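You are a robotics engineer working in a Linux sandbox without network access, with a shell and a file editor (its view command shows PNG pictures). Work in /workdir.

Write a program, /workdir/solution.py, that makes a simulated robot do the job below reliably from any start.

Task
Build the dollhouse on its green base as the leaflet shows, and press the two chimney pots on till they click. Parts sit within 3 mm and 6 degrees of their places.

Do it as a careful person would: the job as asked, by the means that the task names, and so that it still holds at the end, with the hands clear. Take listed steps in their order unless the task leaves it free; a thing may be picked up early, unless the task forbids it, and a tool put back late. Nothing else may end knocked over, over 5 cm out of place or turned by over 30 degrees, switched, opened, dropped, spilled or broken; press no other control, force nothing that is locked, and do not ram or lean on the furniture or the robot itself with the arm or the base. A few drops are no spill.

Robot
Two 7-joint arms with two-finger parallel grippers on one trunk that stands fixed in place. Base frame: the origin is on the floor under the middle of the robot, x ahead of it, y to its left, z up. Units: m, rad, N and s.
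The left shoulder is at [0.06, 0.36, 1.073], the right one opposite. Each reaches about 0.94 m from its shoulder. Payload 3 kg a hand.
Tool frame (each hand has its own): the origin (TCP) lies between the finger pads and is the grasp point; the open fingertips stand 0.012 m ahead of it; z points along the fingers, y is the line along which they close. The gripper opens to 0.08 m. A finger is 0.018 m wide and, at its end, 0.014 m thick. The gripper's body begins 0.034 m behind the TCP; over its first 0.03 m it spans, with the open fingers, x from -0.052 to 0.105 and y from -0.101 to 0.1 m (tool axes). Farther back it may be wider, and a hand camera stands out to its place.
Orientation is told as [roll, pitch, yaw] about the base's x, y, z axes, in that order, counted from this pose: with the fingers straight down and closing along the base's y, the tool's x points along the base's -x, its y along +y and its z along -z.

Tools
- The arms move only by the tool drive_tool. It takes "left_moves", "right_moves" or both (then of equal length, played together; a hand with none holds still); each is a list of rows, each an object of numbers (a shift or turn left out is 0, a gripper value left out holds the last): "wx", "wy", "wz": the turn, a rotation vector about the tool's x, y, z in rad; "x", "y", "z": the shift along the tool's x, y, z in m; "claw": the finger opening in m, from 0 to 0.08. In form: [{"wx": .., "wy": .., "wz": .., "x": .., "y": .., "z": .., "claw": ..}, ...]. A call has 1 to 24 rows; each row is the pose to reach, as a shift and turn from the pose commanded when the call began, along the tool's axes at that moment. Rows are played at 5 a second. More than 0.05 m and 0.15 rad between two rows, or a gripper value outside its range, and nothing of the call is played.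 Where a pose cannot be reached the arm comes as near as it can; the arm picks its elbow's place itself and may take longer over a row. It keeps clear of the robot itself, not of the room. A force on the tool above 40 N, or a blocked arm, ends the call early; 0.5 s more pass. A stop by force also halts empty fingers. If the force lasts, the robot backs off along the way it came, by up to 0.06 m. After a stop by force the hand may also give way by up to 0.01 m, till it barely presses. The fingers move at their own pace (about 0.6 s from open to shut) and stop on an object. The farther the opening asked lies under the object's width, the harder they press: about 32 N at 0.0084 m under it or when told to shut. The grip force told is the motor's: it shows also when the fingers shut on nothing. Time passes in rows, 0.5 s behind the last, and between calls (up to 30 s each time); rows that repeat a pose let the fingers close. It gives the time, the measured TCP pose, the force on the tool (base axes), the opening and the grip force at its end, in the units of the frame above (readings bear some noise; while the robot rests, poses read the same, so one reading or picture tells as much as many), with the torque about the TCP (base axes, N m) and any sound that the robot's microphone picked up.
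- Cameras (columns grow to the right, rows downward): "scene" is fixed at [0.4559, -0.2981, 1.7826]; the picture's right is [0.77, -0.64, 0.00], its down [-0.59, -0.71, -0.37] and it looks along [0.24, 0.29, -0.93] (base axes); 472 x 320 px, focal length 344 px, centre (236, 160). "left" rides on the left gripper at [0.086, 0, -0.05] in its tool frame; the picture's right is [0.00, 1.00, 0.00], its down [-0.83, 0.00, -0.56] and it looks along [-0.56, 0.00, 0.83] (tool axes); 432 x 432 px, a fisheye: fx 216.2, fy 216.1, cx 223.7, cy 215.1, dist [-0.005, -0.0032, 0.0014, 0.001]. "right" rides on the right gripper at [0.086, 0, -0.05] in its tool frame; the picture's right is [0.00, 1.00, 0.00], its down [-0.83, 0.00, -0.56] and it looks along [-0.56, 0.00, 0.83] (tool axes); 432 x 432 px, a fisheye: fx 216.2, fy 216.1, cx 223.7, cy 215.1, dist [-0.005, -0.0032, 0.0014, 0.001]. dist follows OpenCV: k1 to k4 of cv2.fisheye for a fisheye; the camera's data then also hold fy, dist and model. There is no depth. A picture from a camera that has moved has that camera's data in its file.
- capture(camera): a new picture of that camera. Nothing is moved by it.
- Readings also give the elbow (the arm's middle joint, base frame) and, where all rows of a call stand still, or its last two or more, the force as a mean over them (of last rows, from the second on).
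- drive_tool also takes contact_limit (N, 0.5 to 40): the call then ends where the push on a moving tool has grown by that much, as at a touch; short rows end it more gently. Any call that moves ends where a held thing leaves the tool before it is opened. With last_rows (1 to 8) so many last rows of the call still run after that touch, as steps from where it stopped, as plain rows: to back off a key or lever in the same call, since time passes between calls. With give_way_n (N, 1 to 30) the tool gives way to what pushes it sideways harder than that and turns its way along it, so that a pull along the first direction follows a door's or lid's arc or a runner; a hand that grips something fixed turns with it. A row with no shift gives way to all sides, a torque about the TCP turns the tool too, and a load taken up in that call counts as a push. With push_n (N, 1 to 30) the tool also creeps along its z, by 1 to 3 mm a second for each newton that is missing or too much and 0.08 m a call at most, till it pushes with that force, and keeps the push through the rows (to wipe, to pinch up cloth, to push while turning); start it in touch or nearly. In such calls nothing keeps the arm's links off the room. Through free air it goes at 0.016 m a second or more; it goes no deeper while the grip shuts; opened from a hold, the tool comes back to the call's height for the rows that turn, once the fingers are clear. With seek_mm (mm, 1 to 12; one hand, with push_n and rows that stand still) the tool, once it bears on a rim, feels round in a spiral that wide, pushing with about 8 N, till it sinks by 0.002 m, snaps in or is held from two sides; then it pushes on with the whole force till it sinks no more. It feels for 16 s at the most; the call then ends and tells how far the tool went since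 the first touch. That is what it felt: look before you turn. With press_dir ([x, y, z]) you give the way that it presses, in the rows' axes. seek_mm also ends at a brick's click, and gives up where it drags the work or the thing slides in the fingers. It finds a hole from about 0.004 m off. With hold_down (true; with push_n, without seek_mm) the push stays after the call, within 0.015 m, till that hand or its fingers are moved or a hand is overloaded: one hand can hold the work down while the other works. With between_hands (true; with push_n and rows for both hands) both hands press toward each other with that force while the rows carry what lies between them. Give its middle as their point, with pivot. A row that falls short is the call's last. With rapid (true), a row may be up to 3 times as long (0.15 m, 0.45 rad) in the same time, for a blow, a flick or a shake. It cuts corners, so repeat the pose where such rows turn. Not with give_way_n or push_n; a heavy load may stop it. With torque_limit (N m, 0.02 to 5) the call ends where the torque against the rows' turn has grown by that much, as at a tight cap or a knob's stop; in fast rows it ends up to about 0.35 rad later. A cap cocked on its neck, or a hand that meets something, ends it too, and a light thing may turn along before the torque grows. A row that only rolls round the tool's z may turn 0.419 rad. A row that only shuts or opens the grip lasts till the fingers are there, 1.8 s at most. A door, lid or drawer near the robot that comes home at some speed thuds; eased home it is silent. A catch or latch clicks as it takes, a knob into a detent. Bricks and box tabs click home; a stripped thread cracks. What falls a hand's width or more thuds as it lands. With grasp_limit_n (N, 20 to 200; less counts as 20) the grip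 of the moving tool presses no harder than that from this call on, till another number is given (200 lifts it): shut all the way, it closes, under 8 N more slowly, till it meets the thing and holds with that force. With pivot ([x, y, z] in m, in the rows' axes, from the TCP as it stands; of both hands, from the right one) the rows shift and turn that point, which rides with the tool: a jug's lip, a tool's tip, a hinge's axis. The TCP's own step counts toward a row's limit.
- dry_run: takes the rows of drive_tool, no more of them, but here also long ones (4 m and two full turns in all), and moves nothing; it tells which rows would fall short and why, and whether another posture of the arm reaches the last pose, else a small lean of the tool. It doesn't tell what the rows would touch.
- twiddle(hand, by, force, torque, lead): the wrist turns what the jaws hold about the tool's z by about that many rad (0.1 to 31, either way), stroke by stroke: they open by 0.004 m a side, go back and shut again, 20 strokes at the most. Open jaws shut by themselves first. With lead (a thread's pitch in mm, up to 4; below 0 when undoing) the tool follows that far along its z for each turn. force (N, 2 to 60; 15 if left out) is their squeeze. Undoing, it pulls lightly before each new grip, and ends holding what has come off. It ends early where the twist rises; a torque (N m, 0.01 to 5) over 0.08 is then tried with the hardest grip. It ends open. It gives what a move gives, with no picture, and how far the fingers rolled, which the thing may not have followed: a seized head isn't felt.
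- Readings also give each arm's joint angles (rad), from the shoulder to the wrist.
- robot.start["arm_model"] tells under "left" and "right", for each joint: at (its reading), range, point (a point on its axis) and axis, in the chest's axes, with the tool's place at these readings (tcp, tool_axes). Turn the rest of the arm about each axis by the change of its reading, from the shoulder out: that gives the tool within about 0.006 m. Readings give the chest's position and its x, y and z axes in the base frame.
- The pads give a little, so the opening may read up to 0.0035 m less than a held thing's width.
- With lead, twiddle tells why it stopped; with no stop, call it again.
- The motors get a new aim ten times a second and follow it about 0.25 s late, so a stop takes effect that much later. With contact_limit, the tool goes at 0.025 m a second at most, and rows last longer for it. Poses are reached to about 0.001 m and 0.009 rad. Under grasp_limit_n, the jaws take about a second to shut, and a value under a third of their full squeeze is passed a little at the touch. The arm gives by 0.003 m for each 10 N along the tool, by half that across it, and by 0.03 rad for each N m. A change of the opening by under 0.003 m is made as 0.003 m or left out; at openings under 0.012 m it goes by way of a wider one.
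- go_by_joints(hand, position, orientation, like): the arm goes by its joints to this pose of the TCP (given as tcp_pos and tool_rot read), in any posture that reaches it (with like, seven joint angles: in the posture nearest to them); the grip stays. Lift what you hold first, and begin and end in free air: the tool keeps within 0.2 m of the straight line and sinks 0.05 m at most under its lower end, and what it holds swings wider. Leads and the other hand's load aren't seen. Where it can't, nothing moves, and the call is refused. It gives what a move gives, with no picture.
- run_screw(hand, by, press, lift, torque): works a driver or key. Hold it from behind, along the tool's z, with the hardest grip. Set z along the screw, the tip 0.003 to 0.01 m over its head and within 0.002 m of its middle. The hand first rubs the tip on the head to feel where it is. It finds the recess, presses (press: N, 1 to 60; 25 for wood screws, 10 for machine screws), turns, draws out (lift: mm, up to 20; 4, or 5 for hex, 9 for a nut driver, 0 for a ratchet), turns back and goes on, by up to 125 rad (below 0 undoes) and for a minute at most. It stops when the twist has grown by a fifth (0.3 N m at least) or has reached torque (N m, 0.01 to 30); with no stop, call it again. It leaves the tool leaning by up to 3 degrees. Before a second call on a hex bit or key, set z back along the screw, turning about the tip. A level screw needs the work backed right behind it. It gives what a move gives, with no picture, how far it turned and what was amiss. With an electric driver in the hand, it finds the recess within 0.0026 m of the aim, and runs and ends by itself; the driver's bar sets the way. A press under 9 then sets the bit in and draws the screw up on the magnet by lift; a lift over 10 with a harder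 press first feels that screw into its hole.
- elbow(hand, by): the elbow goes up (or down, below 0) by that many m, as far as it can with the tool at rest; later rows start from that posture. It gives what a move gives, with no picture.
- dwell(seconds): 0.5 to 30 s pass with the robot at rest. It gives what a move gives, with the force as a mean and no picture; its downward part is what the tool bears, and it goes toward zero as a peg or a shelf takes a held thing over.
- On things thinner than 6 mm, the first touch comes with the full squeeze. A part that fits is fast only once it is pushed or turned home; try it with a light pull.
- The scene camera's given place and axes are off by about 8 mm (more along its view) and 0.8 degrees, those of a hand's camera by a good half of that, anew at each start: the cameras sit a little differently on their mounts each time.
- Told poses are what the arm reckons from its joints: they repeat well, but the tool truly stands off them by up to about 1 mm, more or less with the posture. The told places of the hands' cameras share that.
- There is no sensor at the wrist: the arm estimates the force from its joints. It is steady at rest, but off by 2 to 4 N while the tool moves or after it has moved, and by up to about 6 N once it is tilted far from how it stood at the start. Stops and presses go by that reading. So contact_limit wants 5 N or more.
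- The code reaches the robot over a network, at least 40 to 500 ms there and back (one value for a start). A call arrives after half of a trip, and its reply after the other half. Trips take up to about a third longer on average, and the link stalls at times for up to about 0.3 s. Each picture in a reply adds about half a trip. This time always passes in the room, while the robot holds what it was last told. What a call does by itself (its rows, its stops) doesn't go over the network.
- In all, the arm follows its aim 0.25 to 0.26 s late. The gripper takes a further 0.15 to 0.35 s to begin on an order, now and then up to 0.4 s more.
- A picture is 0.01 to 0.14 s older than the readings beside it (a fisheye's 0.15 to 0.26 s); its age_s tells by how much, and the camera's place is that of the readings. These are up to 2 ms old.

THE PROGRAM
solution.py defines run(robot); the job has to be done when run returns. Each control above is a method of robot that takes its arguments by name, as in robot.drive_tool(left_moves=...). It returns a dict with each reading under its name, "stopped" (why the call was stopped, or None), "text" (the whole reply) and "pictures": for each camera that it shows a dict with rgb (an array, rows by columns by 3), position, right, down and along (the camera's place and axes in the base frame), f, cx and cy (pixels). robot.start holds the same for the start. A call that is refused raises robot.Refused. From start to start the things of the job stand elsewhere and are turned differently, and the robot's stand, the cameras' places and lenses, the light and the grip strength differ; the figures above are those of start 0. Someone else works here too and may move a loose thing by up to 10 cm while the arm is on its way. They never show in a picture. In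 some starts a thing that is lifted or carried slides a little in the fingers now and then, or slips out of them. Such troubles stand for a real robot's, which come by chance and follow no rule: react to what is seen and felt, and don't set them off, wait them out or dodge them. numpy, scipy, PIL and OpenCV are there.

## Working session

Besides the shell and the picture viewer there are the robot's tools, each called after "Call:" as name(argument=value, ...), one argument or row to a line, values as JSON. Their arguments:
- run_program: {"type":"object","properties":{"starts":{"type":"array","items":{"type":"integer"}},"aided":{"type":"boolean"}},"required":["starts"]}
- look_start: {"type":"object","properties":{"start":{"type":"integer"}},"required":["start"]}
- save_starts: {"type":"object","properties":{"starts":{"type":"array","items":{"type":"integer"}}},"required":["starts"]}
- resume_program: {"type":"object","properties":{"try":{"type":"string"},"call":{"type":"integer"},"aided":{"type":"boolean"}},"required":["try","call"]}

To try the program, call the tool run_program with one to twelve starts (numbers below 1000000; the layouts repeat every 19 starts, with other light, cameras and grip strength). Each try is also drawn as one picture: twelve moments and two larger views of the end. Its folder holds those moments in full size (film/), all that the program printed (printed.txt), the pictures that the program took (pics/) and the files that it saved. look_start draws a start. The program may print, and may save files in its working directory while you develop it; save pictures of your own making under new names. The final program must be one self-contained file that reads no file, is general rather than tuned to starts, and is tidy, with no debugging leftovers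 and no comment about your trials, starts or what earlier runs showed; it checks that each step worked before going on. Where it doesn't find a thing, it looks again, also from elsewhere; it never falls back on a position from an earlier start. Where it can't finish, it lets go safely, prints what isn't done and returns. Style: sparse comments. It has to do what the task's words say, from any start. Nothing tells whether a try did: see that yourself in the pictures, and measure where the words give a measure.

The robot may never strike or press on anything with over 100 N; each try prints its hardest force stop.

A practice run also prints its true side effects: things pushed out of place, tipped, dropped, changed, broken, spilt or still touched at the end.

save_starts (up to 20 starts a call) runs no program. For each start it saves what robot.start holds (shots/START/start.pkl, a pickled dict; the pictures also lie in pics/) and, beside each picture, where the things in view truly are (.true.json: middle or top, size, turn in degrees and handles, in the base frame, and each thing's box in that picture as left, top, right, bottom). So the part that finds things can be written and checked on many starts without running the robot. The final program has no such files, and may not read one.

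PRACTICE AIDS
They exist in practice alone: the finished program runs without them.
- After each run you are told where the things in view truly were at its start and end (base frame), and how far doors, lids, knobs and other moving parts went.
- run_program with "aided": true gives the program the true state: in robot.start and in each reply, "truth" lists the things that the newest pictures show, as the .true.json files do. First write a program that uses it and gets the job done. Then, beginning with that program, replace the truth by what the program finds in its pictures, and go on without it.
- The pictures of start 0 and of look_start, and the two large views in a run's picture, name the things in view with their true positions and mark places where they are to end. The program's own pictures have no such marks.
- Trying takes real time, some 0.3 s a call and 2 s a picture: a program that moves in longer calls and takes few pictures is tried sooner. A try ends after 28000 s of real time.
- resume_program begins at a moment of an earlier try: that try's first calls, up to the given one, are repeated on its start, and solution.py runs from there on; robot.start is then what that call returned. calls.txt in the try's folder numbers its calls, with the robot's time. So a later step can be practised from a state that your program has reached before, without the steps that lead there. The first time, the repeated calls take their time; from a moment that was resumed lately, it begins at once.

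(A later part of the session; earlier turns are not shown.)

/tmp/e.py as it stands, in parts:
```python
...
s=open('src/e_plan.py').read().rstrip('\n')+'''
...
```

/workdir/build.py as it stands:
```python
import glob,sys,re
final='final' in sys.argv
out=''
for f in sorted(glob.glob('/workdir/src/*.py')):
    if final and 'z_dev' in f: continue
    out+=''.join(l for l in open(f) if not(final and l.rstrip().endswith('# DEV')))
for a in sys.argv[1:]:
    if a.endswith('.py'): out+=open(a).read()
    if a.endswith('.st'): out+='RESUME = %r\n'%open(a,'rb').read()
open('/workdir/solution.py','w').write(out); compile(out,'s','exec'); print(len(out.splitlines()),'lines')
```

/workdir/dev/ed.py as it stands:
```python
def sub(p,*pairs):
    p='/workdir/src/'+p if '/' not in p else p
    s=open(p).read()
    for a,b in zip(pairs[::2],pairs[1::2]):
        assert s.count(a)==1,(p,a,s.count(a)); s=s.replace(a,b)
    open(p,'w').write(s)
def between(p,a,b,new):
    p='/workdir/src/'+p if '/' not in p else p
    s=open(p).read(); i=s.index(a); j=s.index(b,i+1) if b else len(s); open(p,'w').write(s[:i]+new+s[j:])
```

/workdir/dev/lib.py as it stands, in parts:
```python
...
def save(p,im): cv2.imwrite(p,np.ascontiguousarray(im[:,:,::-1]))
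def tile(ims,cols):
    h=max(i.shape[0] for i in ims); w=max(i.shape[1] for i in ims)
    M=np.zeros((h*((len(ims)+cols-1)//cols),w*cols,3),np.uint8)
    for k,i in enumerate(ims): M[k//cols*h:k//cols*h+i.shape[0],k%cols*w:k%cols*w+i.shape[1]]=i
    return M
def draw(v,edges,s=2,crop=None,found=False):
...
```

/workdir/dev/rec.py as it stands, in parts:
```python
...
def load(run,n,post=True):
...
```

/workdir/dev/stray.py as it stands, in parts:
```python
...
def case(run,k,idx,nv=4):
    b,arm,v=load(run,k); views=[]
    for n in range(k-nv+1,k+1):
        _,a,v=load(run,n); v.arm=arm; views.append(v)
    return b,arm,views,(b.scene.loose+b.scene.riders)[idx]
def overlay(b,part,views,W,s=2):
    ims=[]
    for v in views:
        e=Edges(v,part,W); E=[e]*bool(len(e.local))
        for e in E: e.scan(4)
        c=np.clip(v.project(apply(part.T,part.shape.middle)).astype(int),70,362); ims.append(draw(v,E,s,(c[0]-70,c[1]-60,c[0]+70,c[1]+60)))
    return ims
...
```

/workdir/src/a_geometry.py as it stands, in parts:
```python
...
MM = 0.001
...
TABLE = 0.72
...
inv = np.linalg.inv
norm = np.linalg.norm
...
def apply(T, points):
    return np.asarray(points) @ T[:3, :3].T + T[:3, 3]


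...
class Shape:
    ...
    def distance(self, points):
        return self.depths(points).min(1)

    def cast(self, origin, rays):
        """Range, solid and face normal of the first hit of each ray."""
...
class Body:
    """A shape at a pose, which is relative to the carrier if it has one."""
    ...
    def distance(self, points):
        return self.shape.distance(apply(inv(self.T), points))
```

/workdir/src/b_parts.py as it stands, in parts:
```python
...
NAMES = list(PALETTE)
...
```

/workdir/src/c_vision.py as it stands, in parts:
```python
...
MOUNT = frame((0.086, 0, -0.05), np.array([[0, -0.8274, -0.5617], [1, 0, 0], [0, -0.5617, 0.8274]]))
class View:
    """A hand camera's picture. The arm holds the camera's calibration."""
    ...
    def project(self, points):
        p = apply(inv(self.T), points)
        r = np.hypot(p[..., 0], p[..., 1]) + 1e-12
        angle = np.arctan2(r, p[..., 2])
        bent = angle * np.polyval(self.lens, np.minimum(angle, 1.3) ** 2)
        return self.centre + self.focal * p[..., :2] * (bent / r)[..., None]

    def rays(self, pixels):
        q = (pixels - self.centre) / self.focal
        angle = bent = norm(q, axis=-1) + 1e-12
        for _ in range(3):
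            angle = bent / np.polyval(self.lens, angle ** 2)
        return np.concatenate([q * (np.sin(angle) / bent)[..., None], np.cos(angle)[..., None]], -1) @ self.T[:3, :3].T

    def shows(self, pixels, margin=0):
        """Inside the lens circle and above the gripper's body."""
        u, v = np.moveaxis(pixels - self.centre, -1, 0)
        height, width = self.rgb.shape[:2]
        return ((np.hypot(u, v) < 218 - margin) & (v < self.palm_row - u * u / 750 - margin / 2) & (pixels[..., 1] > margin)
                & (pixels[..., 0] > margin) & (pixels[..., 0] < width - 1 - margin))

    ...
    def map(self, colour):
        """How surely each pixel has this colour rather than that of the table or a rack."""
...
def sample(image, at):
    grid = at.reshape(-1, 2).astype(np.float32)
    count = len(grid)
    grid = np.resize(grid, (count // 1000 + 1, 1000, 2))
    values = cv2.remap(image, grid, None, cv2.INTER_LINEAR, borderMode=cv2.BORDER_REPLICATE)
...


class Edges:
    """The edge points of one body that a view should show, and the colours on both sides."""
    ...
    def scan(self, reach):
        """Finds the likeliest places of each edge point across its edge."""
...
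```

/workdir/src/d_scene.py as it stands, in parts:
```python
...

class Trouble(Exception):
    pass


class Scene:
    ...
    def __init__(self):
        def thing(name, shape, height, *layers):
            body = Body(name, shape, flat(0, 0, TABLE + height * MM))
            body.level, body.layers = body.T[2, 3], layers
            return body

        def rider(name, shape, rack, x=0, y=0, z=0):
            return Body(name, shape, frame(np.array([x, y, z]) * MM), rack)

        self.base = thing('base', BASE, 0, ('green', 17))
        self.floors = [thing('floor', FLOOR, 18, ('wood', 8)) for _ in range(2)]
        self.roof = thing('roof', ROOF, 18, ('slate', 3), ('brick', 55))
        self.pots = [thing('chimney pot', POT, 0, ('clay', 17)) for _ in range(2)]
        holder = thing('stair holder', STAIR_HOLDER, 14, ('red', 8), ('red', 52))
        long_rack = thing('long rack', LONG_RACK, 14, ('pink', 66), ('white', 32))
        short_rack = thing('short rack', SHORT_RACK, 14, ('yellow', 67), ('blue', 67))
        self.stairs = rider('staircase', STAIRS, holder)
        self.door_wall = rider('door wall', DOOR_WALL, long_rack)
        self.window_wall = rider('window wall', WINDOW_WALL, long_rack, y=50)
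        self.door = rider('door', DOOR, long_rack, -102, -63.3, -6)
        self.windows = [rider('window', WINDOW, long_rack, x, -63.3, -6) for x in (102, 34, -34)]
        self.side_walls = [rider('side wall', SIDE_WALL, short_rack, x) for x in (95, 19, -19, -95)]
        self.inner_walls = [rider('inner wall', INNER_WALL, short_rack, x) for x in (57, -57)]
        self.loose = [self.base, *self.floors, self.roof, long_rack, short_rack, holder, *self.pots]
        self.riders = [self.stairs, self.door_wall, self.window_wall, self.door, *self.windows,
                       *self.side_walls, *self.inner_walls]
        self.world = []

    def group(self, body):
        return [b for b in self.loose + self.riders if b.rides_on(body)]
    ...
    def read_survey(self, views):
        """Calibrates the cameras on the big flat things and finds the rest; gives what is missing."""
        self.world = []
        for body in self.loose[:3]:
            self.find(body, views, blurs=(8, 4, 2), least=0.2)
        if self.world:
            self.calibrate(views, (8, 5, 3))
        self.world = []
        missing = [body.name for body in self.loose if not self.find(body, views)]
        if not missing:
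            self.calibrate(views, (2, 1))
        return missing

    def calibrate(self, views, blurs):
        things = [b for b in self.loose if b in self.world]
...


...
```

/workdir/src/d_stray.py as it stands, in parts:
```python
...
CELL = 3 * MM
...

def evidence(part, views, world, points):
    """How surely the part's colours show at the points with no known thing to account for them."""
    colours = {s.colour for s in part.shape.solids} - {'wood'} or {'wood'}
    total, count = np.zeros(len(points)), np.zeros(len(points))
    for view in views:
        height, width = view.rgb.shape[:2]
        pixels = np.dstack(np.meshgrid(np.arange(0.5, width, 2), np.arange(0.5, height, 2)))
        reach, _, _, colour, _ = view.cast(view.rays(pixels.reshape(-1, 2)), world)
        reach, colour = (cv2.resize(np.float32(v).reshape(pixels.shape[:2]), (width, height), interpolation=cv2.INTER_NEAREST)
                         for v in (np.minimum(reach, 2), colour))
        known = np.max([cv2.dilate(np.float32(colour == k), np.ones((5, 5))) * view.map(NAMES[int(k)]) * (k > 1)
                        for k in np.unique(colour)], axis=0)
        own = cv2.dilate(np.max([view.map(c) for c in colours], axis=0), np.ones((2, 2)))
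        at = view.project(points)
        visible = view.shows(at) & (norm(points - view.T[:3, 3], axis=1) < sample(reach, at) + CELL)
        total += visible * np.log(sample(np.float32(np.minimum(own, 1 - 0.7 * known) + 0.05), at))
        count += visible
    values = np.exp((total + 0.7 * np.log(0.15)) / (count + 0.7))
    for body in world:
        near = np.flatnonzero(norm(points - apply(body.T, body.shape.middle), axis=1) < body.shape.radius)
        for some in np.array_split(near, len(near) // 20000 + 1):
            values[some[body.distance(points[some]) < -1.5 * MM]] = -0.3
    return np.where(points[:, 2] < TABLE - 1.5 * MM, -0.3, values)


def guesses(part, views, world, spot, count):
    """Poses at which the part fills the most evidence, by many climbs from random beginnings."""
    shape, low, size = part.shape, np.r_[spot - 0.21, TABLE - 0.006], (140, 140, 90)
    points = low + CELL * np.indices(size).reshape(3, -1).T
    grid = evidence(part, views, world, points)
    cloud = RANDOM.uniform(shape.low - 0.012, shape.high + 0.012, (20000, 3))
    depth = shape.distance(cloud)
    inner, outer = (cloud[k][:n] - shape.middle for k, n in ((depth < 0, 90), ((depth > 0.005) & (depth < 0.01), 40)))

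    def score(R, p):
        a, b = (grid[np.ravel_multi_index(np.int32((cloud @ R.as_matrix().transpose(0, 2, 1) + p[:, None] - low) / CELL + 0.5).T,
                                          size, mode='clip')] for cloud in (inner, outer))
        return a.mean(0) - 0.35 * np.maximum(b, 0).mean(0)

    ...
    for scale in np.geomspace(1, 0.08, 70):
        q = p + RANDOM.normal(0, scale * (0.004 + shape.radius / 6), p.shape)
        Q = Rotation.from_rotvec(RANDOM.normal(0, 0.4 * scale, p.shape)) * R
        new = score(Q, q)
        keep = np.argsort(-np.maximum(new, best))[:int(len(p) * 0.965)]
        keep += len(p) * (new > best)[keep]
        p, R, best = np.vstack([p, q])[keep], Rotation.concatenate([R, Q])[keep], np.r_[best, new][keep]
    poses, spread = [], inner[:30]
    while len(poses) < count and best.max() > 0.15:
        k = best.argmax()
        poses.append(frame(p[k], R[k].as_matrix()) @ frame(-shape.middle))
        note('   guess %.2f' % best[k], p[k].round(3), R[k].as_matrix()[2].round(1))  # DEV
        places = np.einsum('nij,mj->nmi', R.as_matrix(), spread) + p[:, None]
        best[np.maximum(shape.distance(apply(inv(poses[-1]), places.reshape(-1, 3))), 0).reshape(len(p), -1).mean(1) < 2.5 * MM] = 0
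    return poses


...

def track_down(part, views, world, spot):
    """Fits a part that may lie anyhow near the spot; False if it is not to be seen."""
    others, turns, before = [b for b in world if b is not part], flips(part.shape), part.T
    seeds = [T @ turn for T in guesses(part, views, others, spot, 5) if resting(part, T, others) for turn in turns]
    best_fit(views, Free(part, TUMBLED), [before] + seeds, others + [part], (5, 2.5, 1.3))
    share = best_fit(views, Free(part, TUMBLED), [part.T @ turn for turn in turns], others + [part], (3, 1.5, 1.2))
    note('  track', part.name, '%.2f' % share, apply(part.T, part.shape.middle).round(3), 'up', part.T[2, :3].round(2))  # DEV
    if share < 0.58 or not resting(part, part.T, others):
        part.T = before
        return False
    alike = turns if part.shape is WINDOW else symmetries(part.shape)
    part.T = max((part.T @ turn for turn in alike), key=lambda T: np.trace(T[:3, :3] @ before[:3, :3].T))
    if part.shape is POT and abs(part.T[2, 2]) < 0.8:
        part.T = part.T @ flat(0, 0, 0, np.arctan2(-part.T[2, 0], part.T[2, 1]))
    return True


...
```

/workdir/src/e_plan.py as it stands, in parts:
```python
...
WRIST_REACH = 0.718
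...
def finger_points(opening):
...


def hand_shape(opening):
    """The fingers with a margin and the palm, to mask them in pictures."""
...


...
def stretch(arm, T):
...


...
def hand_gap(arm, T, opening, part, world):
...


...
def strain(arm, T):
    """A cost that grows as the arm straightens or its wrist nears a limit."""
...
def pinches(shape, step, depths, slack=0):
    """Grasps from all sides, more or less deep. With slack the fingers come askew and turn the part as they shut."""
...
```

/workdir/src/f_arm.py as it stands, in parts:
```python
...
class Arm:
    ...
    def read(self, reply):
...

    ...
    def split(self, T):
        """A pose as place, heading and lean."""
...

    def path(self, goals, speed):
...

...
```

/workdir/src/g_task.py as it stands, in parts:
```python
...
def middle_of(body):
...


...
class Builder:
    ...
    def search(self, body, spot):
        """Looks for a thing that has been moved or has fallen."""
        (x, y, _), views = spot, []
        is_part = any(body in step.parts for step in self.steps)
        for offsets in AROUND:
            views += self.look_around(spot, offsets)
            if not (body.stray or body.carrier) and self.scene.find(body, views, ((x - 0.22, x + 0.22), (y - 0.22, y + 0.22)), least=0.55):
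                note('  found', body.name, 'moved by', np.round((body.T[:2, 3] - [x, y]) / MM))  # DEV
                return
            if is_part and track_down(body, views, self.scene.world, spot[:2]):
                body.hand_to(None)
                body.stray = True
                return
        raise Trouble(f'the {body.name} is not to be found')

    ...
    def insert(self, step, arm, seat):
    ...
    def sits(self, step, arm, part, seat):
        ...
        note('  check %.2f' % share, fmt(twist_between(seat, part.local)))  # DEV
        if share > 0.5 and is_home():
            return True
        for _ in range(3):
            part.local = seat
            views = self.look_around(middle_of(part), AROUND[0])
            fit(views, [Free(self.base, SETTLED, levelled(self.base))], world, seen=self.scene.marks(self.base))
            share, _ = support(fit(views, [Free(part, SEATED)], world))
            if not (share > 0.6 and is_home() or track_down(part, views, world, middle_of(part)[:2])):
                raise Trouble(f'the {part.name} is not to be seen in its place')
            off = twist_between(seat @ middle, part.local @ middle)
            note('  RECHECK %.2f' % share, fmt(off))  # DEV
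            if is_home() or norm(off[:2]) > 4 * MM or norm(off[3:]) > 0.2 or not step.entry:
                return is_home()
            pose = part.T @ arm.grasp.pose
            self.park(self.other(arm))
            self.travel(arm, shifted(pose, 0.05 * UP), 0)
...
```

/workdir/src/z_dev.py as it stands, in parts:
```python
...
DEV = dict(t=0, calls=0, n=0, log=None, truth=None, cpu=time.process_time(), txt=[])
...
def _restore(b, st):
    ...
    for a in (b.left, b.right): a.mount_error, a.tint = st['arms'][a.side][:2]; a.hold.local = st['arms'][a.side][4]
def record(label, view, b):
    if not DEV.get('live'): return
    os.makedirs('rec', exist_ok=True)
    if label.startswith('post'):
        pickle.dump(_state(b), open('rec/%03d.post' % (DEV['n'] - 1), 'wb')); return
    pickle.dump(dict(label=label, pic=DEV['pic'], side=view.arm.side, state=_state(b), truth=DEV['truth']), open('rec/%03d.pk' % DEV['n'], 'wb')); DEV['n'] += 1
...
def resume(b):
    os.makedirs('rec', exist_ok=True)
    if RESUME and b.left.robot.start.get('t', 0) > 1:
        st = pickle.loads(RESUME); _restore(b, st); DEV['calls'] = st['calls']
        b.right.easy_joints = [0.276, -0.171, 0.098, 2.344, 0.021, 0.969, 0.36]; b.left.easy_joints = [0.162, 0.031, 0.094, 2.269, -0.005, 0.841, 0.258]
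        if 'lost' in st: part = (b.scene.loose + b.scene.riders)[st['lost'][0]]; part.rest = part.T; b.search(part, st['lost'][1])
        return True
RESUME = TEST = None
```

View /workdir/runs/025_start610/film.png

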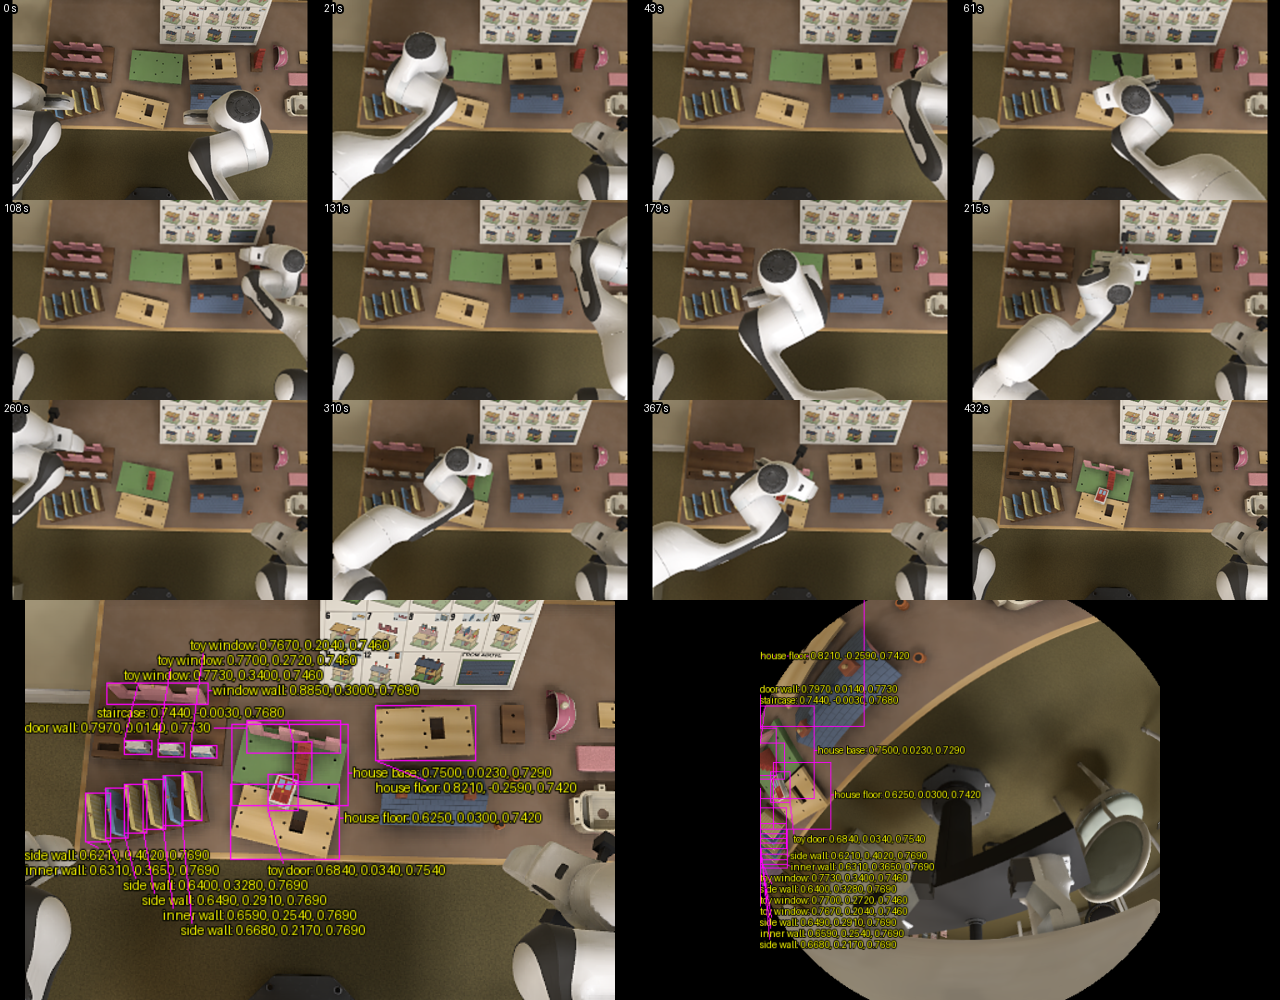

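```bash
cd /workdir/dev && cat why.py; grep -h -A0 "DROP" ../runs/025_start60{0,2,3,4,7}/log.txt ../runs/025_start611/log.txt | awk '{print $2,$3,$5,$6,$7}' | tr '\n' ';'; cat > show.py <<'E'
from plan_t import *
import lib
CASES={'600':('025_start600',19,9),'602':('025_start602',152,None),'603':('025_start603',49,10),'607':('025_start607',152,None),'611':('025_start611',109,11),'604':('025_start604',202,None)}
def idx_of(run,k):
    i=None
    for l in open('/workdir/runs/%s/log.txt'%run):
        m=re.search(r' v(\d+) DROP (\d+)',l)
        if m and int(m[1])<k: i=int(m[2])
    return i
def get(run,k,nv=4):
    f='/tmp/case_%s_%d.pk'%(run,k); b,arm,views,part=case(run,k,idx_of(run,k),nv)
    if os.path.exists(f): part.T=pickle.load(open(f,'rb'))
    else:
        ok=track_down(part,views,b.scene.world,apply(views[0].T,(0,0,0.25))[:2]); print(ok); pickle.dump(part.T,open(f,'wb'))
    part.stray=True; b.start_over=lambda arm:print('START OVER')
    return b,views,part
if __name__=='__main__':
    ims=[]
    for n,(run,k,_) in CASES.items():
        b,views,part=get(run,k); v=views[0]; e=Edges(v,part,b.scene.world); e.scan(4); v.name=n
        ims.append(draw(v,[e],2,(70,30,370,300)))
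    save('/workdir/v/a.png',tile(ims,3))
E
python show.py
```

```text
from rec import *
def at(run,k):
    b=Builder(FR()); lib._restore(b,pickle.load(open('/workdir/runs/%s/rec/step%02d.st'%(run,k),'rb'))); return b
def why(b,arm,part,seat,every=1):
    W=b.scene.world; seat=b.base.T@seat
    for g in grasps_for(part.shape)[::every]:
        o=[]
        for T in (part.T@g.approach,shifted(seat,g.early*UP)@g.pose):
            gs=[(hand_gap(arm,T,g.opening,part,[x]),x.name) for x in W if x is not part]; m=min(gs)
            o.append('reach %.0f gap %.1f %-12s'%(stretch(arm,T)*1e3,m[0]*1e3,m[1]))
        print('lean %2.0f'%np.degrees(np.arccos(-g.pose[2,2])),g.pose[:3,3]*1e3,*o)
if __name__=='__main__':
    b=at('015_start21',3); why(b,b.left,b.scene.windows[0],b.steps[0][2],2)
    b=at('015_start21',9); why(b,b.left,b.scene.windows[0],b.steps[0][2],2)
    b=at('015_start0',7); why(b,b.right,min(b.scene.floors,key=lambda f:f.T[0,3]),b.steps[0][2])
c41 v15 9 staircase hand;    ;c41 v15 9 staircase hand;    ;c131 v39 13 window hand;    ;c197 v59 10 door wall;    ;c217 v65 10 door wall;    ;c376 v112 1 floor hand;    ;c418 v124 11 window wall;    ;c505 v148 14 window hand;    ;c41 v15 9 staircase hand;    ;c80 v26 13 window hand;    ;c156 v45 10 door wall;    ;c41 v15 9 staircase hand;    ;c87 v29 13 window hand;    ;c126 v43 13 window hand;    ;c237 v72 10 door wall;    ;c348 v106 20 inner wall;    ;c417 v123 2 floor hand;    ;c473 v140 11 window wall;    ;c529 v157 14 window hand;    ;c660 v198 18 side wall;    ;c41 v15 9 staircase hand;    ;c79 v26 13 window hand;    ;c164 v51 10 door wall;    ;c319 v96 2 floor hand;    ;c365 v110 11 window wall;    ;c448 v132 14 window hand;    ;c503 v148 18 side wall;    ;c41 v15 9 staircase hand;    ;c82 v27 13 window hand;    ;c148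 v44 10 door wall;    ;c314 v91 2 floor hand;    ;c365 v105 11 window wall;True
True
True
True
True
True
```

View /workdir/v/a.png

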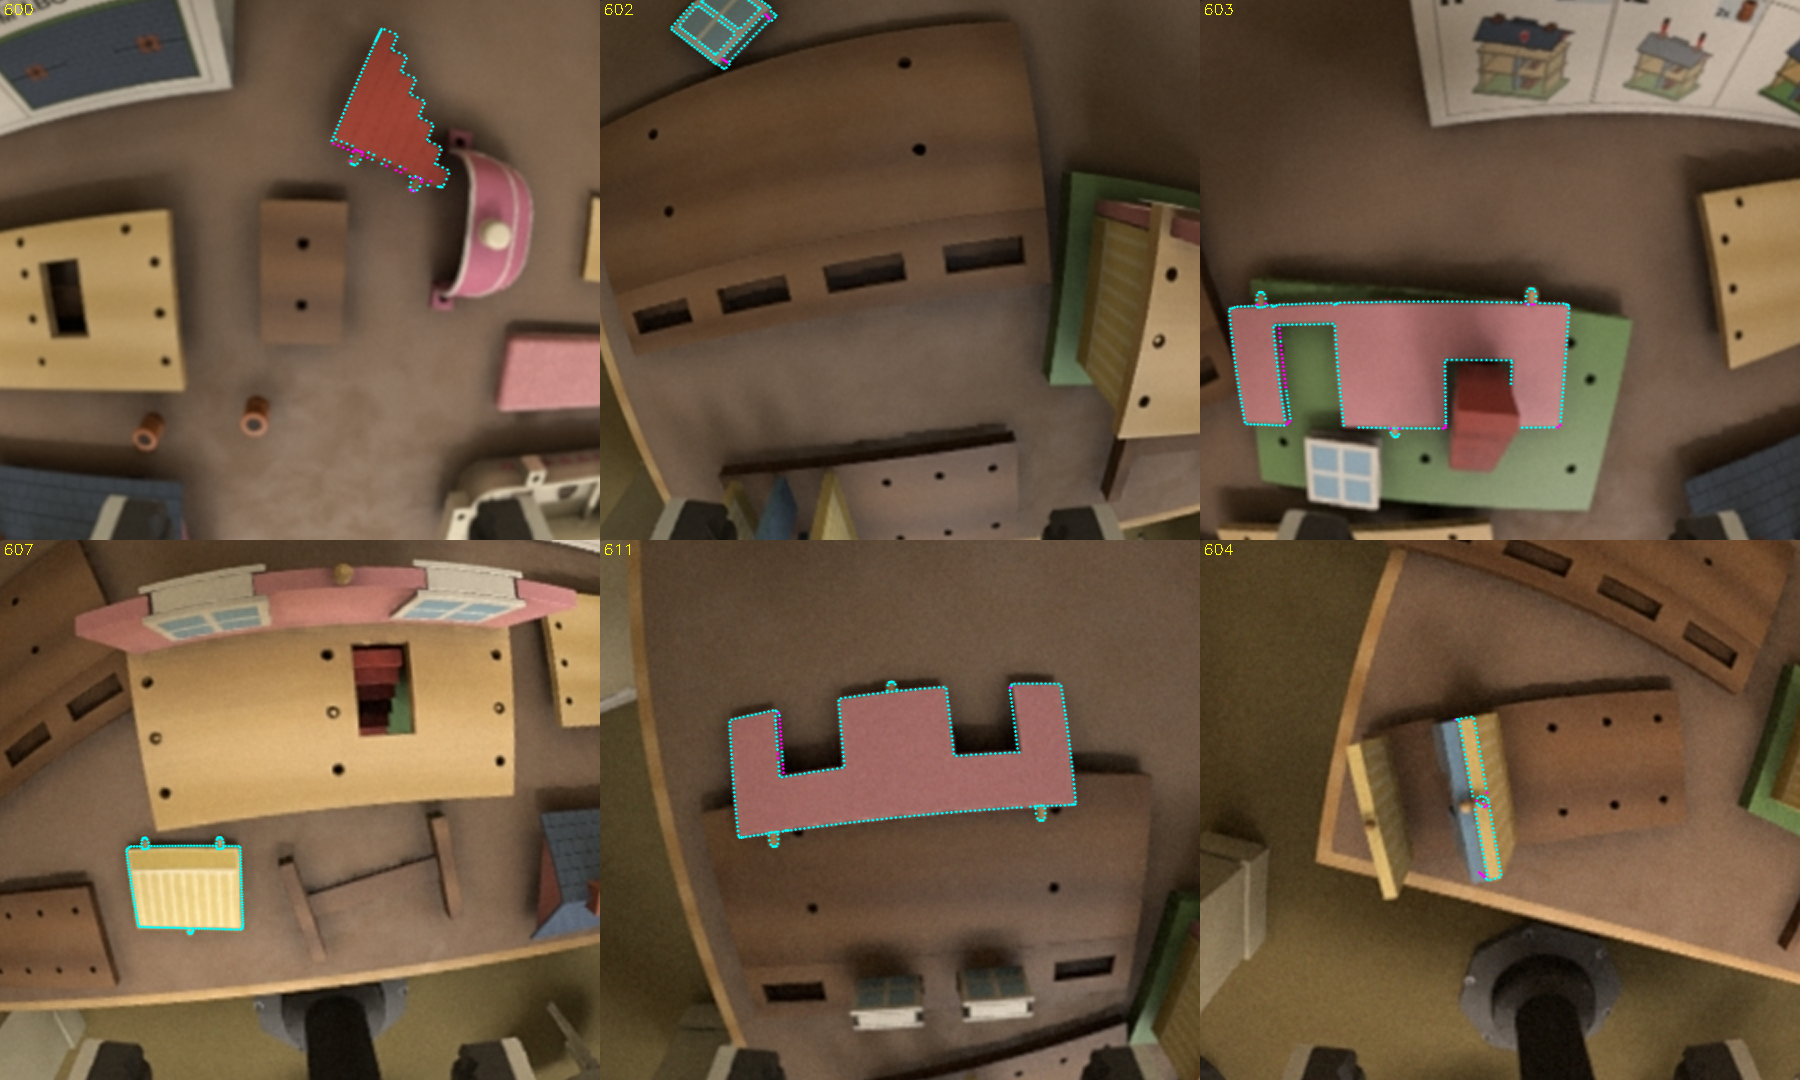

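```bash
cd /workdir/dev && cat > bind.py <<'E'
from show import *
for n in sys.argv[1:]:
    run,k,_=CASES[n]; b,views,part=get(run,k); W=b.scene.world
    print('==',n,part.name,middle_of(part).round(3),part.T[2,:3].round(2))
    rows=[]
    for slack in (0,0.3,0.55):
      for arm in b.arms:
        for cost,g,hold in pinches(part.shape,15,(0,5,9,13,17),slack):
            T=part.T@hold
            if T[2,2]<-0.3 and stretch(arm,T)<0.75 and apply(T,finger_points(g.opening))[:,2].min()>TABLE-0.003:
                gs=[(hand_gap(arm,T,g.opening,None,[x]),x.name) for x in W if norm(middle_of(x)-T[:3,3])<0.3]; m=min(gs)
                ex=max(stretch(arm,T)-WRIST_REACH,0)+max(-m[0],0)+0.05*(strain(arm,T)==np.inf and stretch(arm,T)<WRIST_REACH)
                rows.append((round(ex*1e3,1),-round(m[0]*1e3,1),arm.side,slack,'w%.0f'%(g.width*1e3),'lean %.0f'%np.degrees(np.arccos(-T[2,2])),'reach %.0f'%(stretch(arm,T)*1e3),m[1],(hold[:3,3]*1e3).round()))
    rows.sort(key=lambda r:r[:2])
    for r in rows[:6]: print('  ',*r)
E
timeout 550 python bind.py 602 603 607 611
```

```text
== 602 window [0.97 0.32 0.73] [-0.03  1.    0.02]
   11.9 -0.5 left 0.55 w44 lean 43 reach 730 door [ 0.  9. 42.]
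   16.7 -0.3 left 0.55 w44 lean 43 reach 735 long rack [-21.   9.  18.]
   17.1 2.4 left 0.55 w44 lean 43 reach 733 door [ 0.  6. 39.]
   18.3 2.0 left 0.3 w44 lean 43 reach 734 long rack [ 0.  9. 42.]
   19.6 -3.1 left 0.55 w44 lean 43 reach 738 door [ 0. 12. 30.]
   21.3 2.0 left 0.55 w44 lean 43 reach 737 long rack [-18.   6.  18.]
== 603 door wall [0.8  0.03 0.74] [ 0.  1. -0.]
   4.2 4.2 left 0.55 w59 lean 0 reach 712 staircase [ 0.  5. 60.]
   4.2 4.2 left 0.55 w59 lean 0 reach 711 staircase [ 0.  9. 60.]
   4.2 4.2 left 0.55 w59 lean 0 reach 712 staircase [ 0.  5. 60.]
   4.2 4.2 left 0.55 w59 lean 0 reach 711 staircase [ 0.  9. 60.]
   4.4 4.4 right 0.3 w30 lean 45 reach 700 staircase [54.  6. 15.]
   4.4 4.4 right 0.3 w30 lean 45 reach 698 staircase [57.  9. 15.]
== 607 side wall [0.66 0.13 0.72] [ 1.   -0.02 -0.06]
   1.6 1.6 left 0.55 w70 lean 3 reach 564 base [  9. -15.  35.]
   1.6 1.6 right 0.55 w70 lean 3 reach 688 base [  9. -15.  35.]
   2.1 2.1 left 0.55 w70 lean 3 reach 558 base [ 9. 15. 35.]
   2.1 2.1 right 0.55 w70 lean 3 reach 710 base [ 9. 15. 35.]
   2.2 2.2 left 0.3 w70 lean 14 reach 579 base [  9. -17.  35.]
   2.2 2.2 right 0.3 w70 lean 14 reach 656 base [  9. -17.  35.]
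== 611 window wall [0.93 0.3  0.73] [-0.   -0.97 -0.26]
   13.2 -0.1 left 0 w59 lean 30 reach 731 door [ 0. -4. 42.]
   16.6 6.7 left 0.55 w30 lean 32 reach 728 long rack [46. -4. 15.]
   16.6 6.7 left 0.55 w30 lean 32 reach 728 long rack [44. -8. 15.]
   16.8 6.9 left 0.55 w30 lean 32 reach 728 long rack [ 42. -11.  15.]
   19.4 6.6 left 0.55 w30 lean 21 reach 731 long rack [47. -5. 15.]
   19.4 6.6 left 0.55 w30 lean 21 reach 731 long rack [47. -5. 15.]
```

```bash
cd /workdir && cp -r src dev/bak3 && grep -h "found .* moved" runs/0{19,22,23,24,25}*/log.txt | cut -c1-100 | head -30; cat dev/ed.py; python - <<'E'
import sys; sys.path.insert(0,'dev')
from ed import *
between('src/d_stray.py','def evidence(','def guesses(','''def traces(part, view, world):
    """Per pixel, how surely it shows the part's colours on no known thing, and the range of what is known."""
    colours = {s.colour for s in part.shape.solids} - {'wood'} or {'wood'}
    height, width = view.rgb.shape[:2]
    pixels = np.dstack(np.meshgrid(np.arange(0.5, width, 2), np.arange(0.5, height, 2)))
    hits = [view.cast(view.rays(row), world) for row in np.array_split(pixels.reshape(-1, 2), 6)]
    reach, colour = (cv2.resize(np.float32(np.concatenate([hit[k] for hit in hits]).reshape(pixels.shape[:2])),
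                                (width, height), interpolation=cv2.INTER_NEAREST) for k in (0, 3))
    known = np.max([cv2.dilate(np.float32(colour == k), np.ones((5, 5))) * view.map(NAMES[int(k)]) * (k > 1)
                    for k in np.unique(colour)], axis=0)
    own = cv2.dilate(np.max([view.map(c) for c in colours], axis=0), np.ones((2, 2)))
    return np.float32(np.minimum(own, 1 - 0.7 * known) + 0.05), np.minimum(reach, 2)


def evidence(part, views, world, cloud):
    """How well the views agree that the part's colours show at each point; below zero inside of things."""
    images, values = [traces(part, view, world) for view in views], []
    for points in np.array_split(cloud, 60):
        total, count = 0.7 * np.log(0.15), 0.7
        for view, (trace_of_part, reach) in zip(views, images):
            at = view.project(points)
            visible = view.shows(at) & (norm(points - view.T[:3, 3], axis=1) < sample(reach, at) + CELL)
            total, count = total + visible * np.log(sample(trace_of_part, at)), count + visible
        taken = points[:, 2] < TABLE - 1.5 * MM
        for body in world:
            near = np.flatnonzero(norm(points - apply(body.T, body.shape.middle), axis=1) < body.shape.radius)
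            taken[near] |= body.distance(points[near]) < -1.5 * MM
        values.append(np.where(taken, -0.3, np.exp(total / count)))
    return np.concatenate(values)


''')
sub('src/d_stray.py','''def guesses(part, views, world, spot, count):
    """Poses at which the part fills the most evidence, by many climbs from random beginnings."""''','''def guesses(part, views, world, spot, outset):
    """Poses at which the part fills the most evidence that was not there at the outset, by many random climbs."""''',
'''    grid = evidence(part, views, world, points)
''','''    early = sorted(outset.views, key=lambda view: norm(view.T[:2, 3] - spot))[:7]
    clutter = cv2.dilate(evidence(part, early, outset.world, points).reshape(size), np.ones((5, 5))).ravel()
    grid = evidence(part, views, world, points) * np.interp(clutter, (0.3, 0.6), (1, 0.3))
''','while len(poses) < count and','while len(poses) < 5 and',
'def track_down(part, views, world, spot):','def track_down(part, views, scene, spot):',
'others, turns, before = [b for b in world if b is not part]','others, turns, before = [b for b in scene.world if b is not part]',
'guesses(part, views, others, spot, 5)','guesses(part, views, others, spot, scene.outset)')
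sub('src/d_scene.py','''        self.world = []

    def group''','''        self.world, self.outset = [], None

    def group''','''            self.calibrate(views, (2, 1))
''','''            self.calibrate(views, (2, 1))
            self.outset = Outset(views, [Body(b.name, b.shape, b.T) for b in self.world])
''','''class Trouble(Exception):''','''Outset = collections.namedtuple('Outset', 'views world')


class Trouble(Exception):''')
sub('src/g_task.py','track_down(body, views, self.scene.world, spot[:2])','track_down(body, views, self.scene, spot[:2])','track_down(part, views, world, middle_of(part)[:2])','track_down(part, views, self.scene, middle_of(part)[:2])')
E
sed -n 1,12p src/d_scene.py
```

```text
  805 c410 v124   found chimney pot moved by [-39. -48.]
  559 c296 v92 END Refused('it found no way there; nothing moved')
  429 c177 v56 END Refused('it found no way there; nothing moved')
  582 c308 v97 END Refused('it found no way there; nothing moved')
  377 c180 v58 END Refused('it found no way there; nothing moved')
  517 c264 v86   found long rack moved by [8. 1.]
  554 c280 v92   found long rack moved by [8. 0.]
  591 c296 v98   found long rack moved by [8. 1.]
  628 c312 v104   found long rack moved by [7. 0.]
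  665 c328 v110   found long rack moved by [8. 0.]
  702 c344 v116   found long rack moved by [8. 0.]
  515 c268 v88   found long rack moved by [ 8. -0.]
  571 c262 v87   found long rack moved by [8. 1.]
  629 c227 v70   found long rack moved by [15. 22.]
def sub(p,*pairs):
    p='/workdir/src/'+p if '/' not in p else p
    s=open(p).read()
    for a,b in zip(pairs[::2],pairs[1::2]):
        assert s.count(a)==1,(p,a,s.count(a)); s=s.replace(a,b)
    open(p,'w').write(s)
def between(p,a,b,new):
    p='/workdir/src/'+p if '/' not in p else p
    s=open(p).read(); i=s.index(a); j=s.index(b,i+1) if b else len(s); open(p,'w').write(s[:i]+new+s[j:])
# ---------------------------------------------------------------- finding the things

WORK_AREA = ((0.54, 0.99), (-0.60, 0.50))
ON_TABLE = (0.02, 0.02, 0.0004, 0.002, 0.002, 0.15)


Outset = collections.namedtuple('Outset', 'views world')


class Trouble(Exception):
    pass
```

```bash
cd /workdir && python - <<'E'
import sys; sys.path.insert(0,'dev')
from ed import *
sub('src/d_scene.py','''0.002, 0.15)


Outset''','''0.002, 0.15)
Outset''')
sub('src/z_dev.py','''def record(label''','''def _outset(b, pics, st):
    c = Builder(b.robot); _restore(c, st)
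    views = [View(dict(p, rgb=cv2.imdecode(p['rgb'], 1)), getattr(b, side)) for side, p in pics]
    for v in views: v.hand = Body('hand', hand_shape(0.08), v.told @ inv(MOUNT))
    b.scene.outset = Outset(views, c.scene.world)
def record(label''','''DEV['calls'] = st['calls']
''','''DEV['calls'] = st['calls']; _outset(b, *st['outset'])
''')
open('dev/outset.py','w').write('''import pickle,cv2,os
def outset_of(run):
    pics=[]
    while not os.path.exists(run+'/rec/step00.st'): run=open(run+'/origin').read().strip()
    for n in range(28):
        d=pickle.load(open('%s/rec/%03d.pk'%(run,n),'rb'))
        if d['label']!='survey': break
        pics.append((d['side'],{k:(cv2.imencode('.jpg',v[:,:,:3],[1,97])[1] if k=='rgb' else v) for k,v in d['pic'].items()}))
    return pics,pickle.load(open(run+'/rec/step00.st','rb'))
''')
s=open('build.py').read()
s=s.replace("""    if a.endswith('.st'): out+='RESUME = %r\\n'%open(a,'rb').read()""","""    if a.endswith('.st'):
        sys.path.insert(0,'/workdir/dev'); from outset import *; import base64
        st=pickle.load(open(a,'rb')); st['outset']=outset_of(a.split('/rec/')[0]); out+='import base64; RESUME = base64.b64decode(%r)\\n'%base64.b64encode(pickle.dumps(st))""")
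open('build.py','w').write(s)
sub('dev/stray.py','''    return b,arm,views,(b''','''    from outset import outset_of; lib._outset(b,*outset_of('/workdir/runs/'+run))
    return b,arm,views,(b''')
sub('dev/show.py','track_down(part,views,b.scene.world,','track_down(part,views,b.scene,')
E
cd dev && cat > doors.py <<'E'
from show import *
import resource
lib.DEV['quiet']=False
ims=[]
for run,k,spot in (('601',42,(.841,.069)),('605',49,(.863,.076)),('606',50,(.839,.089)),('609',58,(.81,.051)),('610',47,(.806,.061))):
    b,arm,views,part=case('025_start'+run,k,12); t=time.time(); print(run)
    print(track_down(part,views,b.scene,np.array(spot)),'%.0fs'%(time.time()-t),resource.getrusage(0).ru_maxrss/1e3)
    ims+=overlay(b,part,views[:2],b.scene.world)
save('/workdir/v/a.png',tile(ims,6))
E
python doors.py
```

```text
601
   guess 0.61 [0.84 0.07 0.79] [-0.2 -0.   1. ]
   guess 0.55 [0.83 0.07 0.79] [-0.6 -0.2 -0.7]
   guess 0.52 [0.84 0.07 0.77] [ 0.   0.1 -1. ]
   guess 0.51 [0.84 0.07 0.8 ] [-0.8 -0.  -0.5]
   guess 0.50 [ 0.91 -0.17  0.96] [ 0.9 -0.4 -0.2]
  track door 0.65 [0.84 0.07 0.78] up [0.   0.01 1.  ]
True 12s 417.144
605
   guess 0.61 [0.86 0.08 0.79] [-0.   0.1  1. ]
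   guess 0.52 [0.86 0.08 0.81] [ 0.1  0.  -1. ]
   guess 0.51 [0.93 0.02 0.99] [ 0.5 -0.5 -0.7]
   guess 0.51 [0.95 0.01 0.97] [ 0.4 -0.9 -0.2]
   guess 0.50 [0.94 0.01 0.99] [0.3 0.2 0.9]
  track door 0.66 [0.86 0.08 0.78] up [0.01 0.01 1.  ]
True 11s 431.168
606
   guess 0.59 [0.84 0.09 0.79] [0.  0.1 1. ]
   guess 0.50 [0.91 0.04 1.  ] [-0.1 -0.   1. ]
  track door 0.65 [0.84 0.09 0.78] up [0.01 0.02 1.  ]
True 9s 431.168
609
   guess 0.64 [0.81 0.29 0.74] [ 0. -1. -0.]
   guess 0.63 [0.81 0.27 0.74] [ 0.  -1.  -0.1]
   guess 0.59 [0.81 0.25 0.74] [ 0.1 -0.9 -0.3]
   guess 0.59 [0.81 0.25 0.75] [-0.1 -0.7  0.7]
   guess 0.57 [0.81 0.25 0.74] [0.1 1.  0. ]
  track door 0.66 [0.81 0.23 0.74] up [ 0.03 -1.    0.04]
True 18s 446.78
610
   guess 0.59 [0.68 0.04 0.77] [-0.3 -0.6 -0.8]
   guess 0.58 [0.68 0.04 0.78] [-0.2 -0.2 -0.9]
   guess 0.58 [0.68 0.04 0.76] [ 0.2 -0.9 -0.4]
   guess 0.57 [0.68 0.04 0.76] [-0.4 -0.9  0.1]
   guess 0.57 [0.68 0.03 0.77] [-0.3  0.5 -0.8]
  track door 0.69 [0.68 0.03 0.75] up [ 0.   -0.96 -0.28]
True 14s 448.412
```

View /workdir/v/a.png

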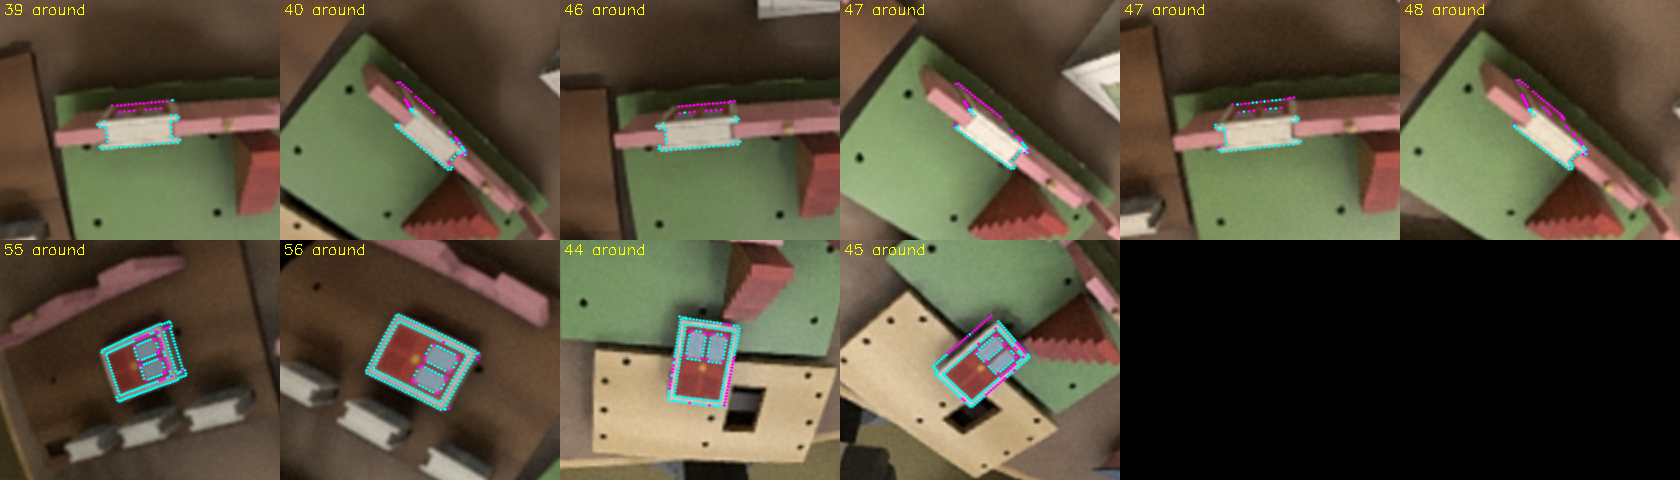

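```bash
cd /workdir/dev && cat > mem.py <<'E'
from show import *
import resource,tracemalloc
M=lambda s:print(s,resource.getrusage(0).ru_maxrss/1e3)
M('import')
b,arm,views,part=case('025_start609',58,12); M('case')
W=[x for x in b.scene.world if x is not part]
ims=[]
for v in views[:3]:
    t,r=traces(part,v,W); ims.append(np.hstack([v.rgb.astype(np.uint8)[:300],np.dstack([np.uint8(np.clip(t,0,1)*255)]*3)[:300]]))
b2,_,views2,part2=case('025_start610',47,12)
for v in views2[:3]:
    t,r=traces(part2,v,[x for x in b2.scene.world if x is not part2]); ims.append(np.hstack([v.rgb.astype(np.uint8)[:300],np.dstack([np.uint8(np.clip(t,0,1)*255)]*3)[:300]]))
M('traces'); save('/workdir/v/b.png',tile(ims,2))
guesses(part,views,W,np.array([.81,.05]),b.scene.outset); M('guesses')
E
python mem.py
```

```text
import 83.712
case 173.104
traces 342.24
guesses 533.98
```

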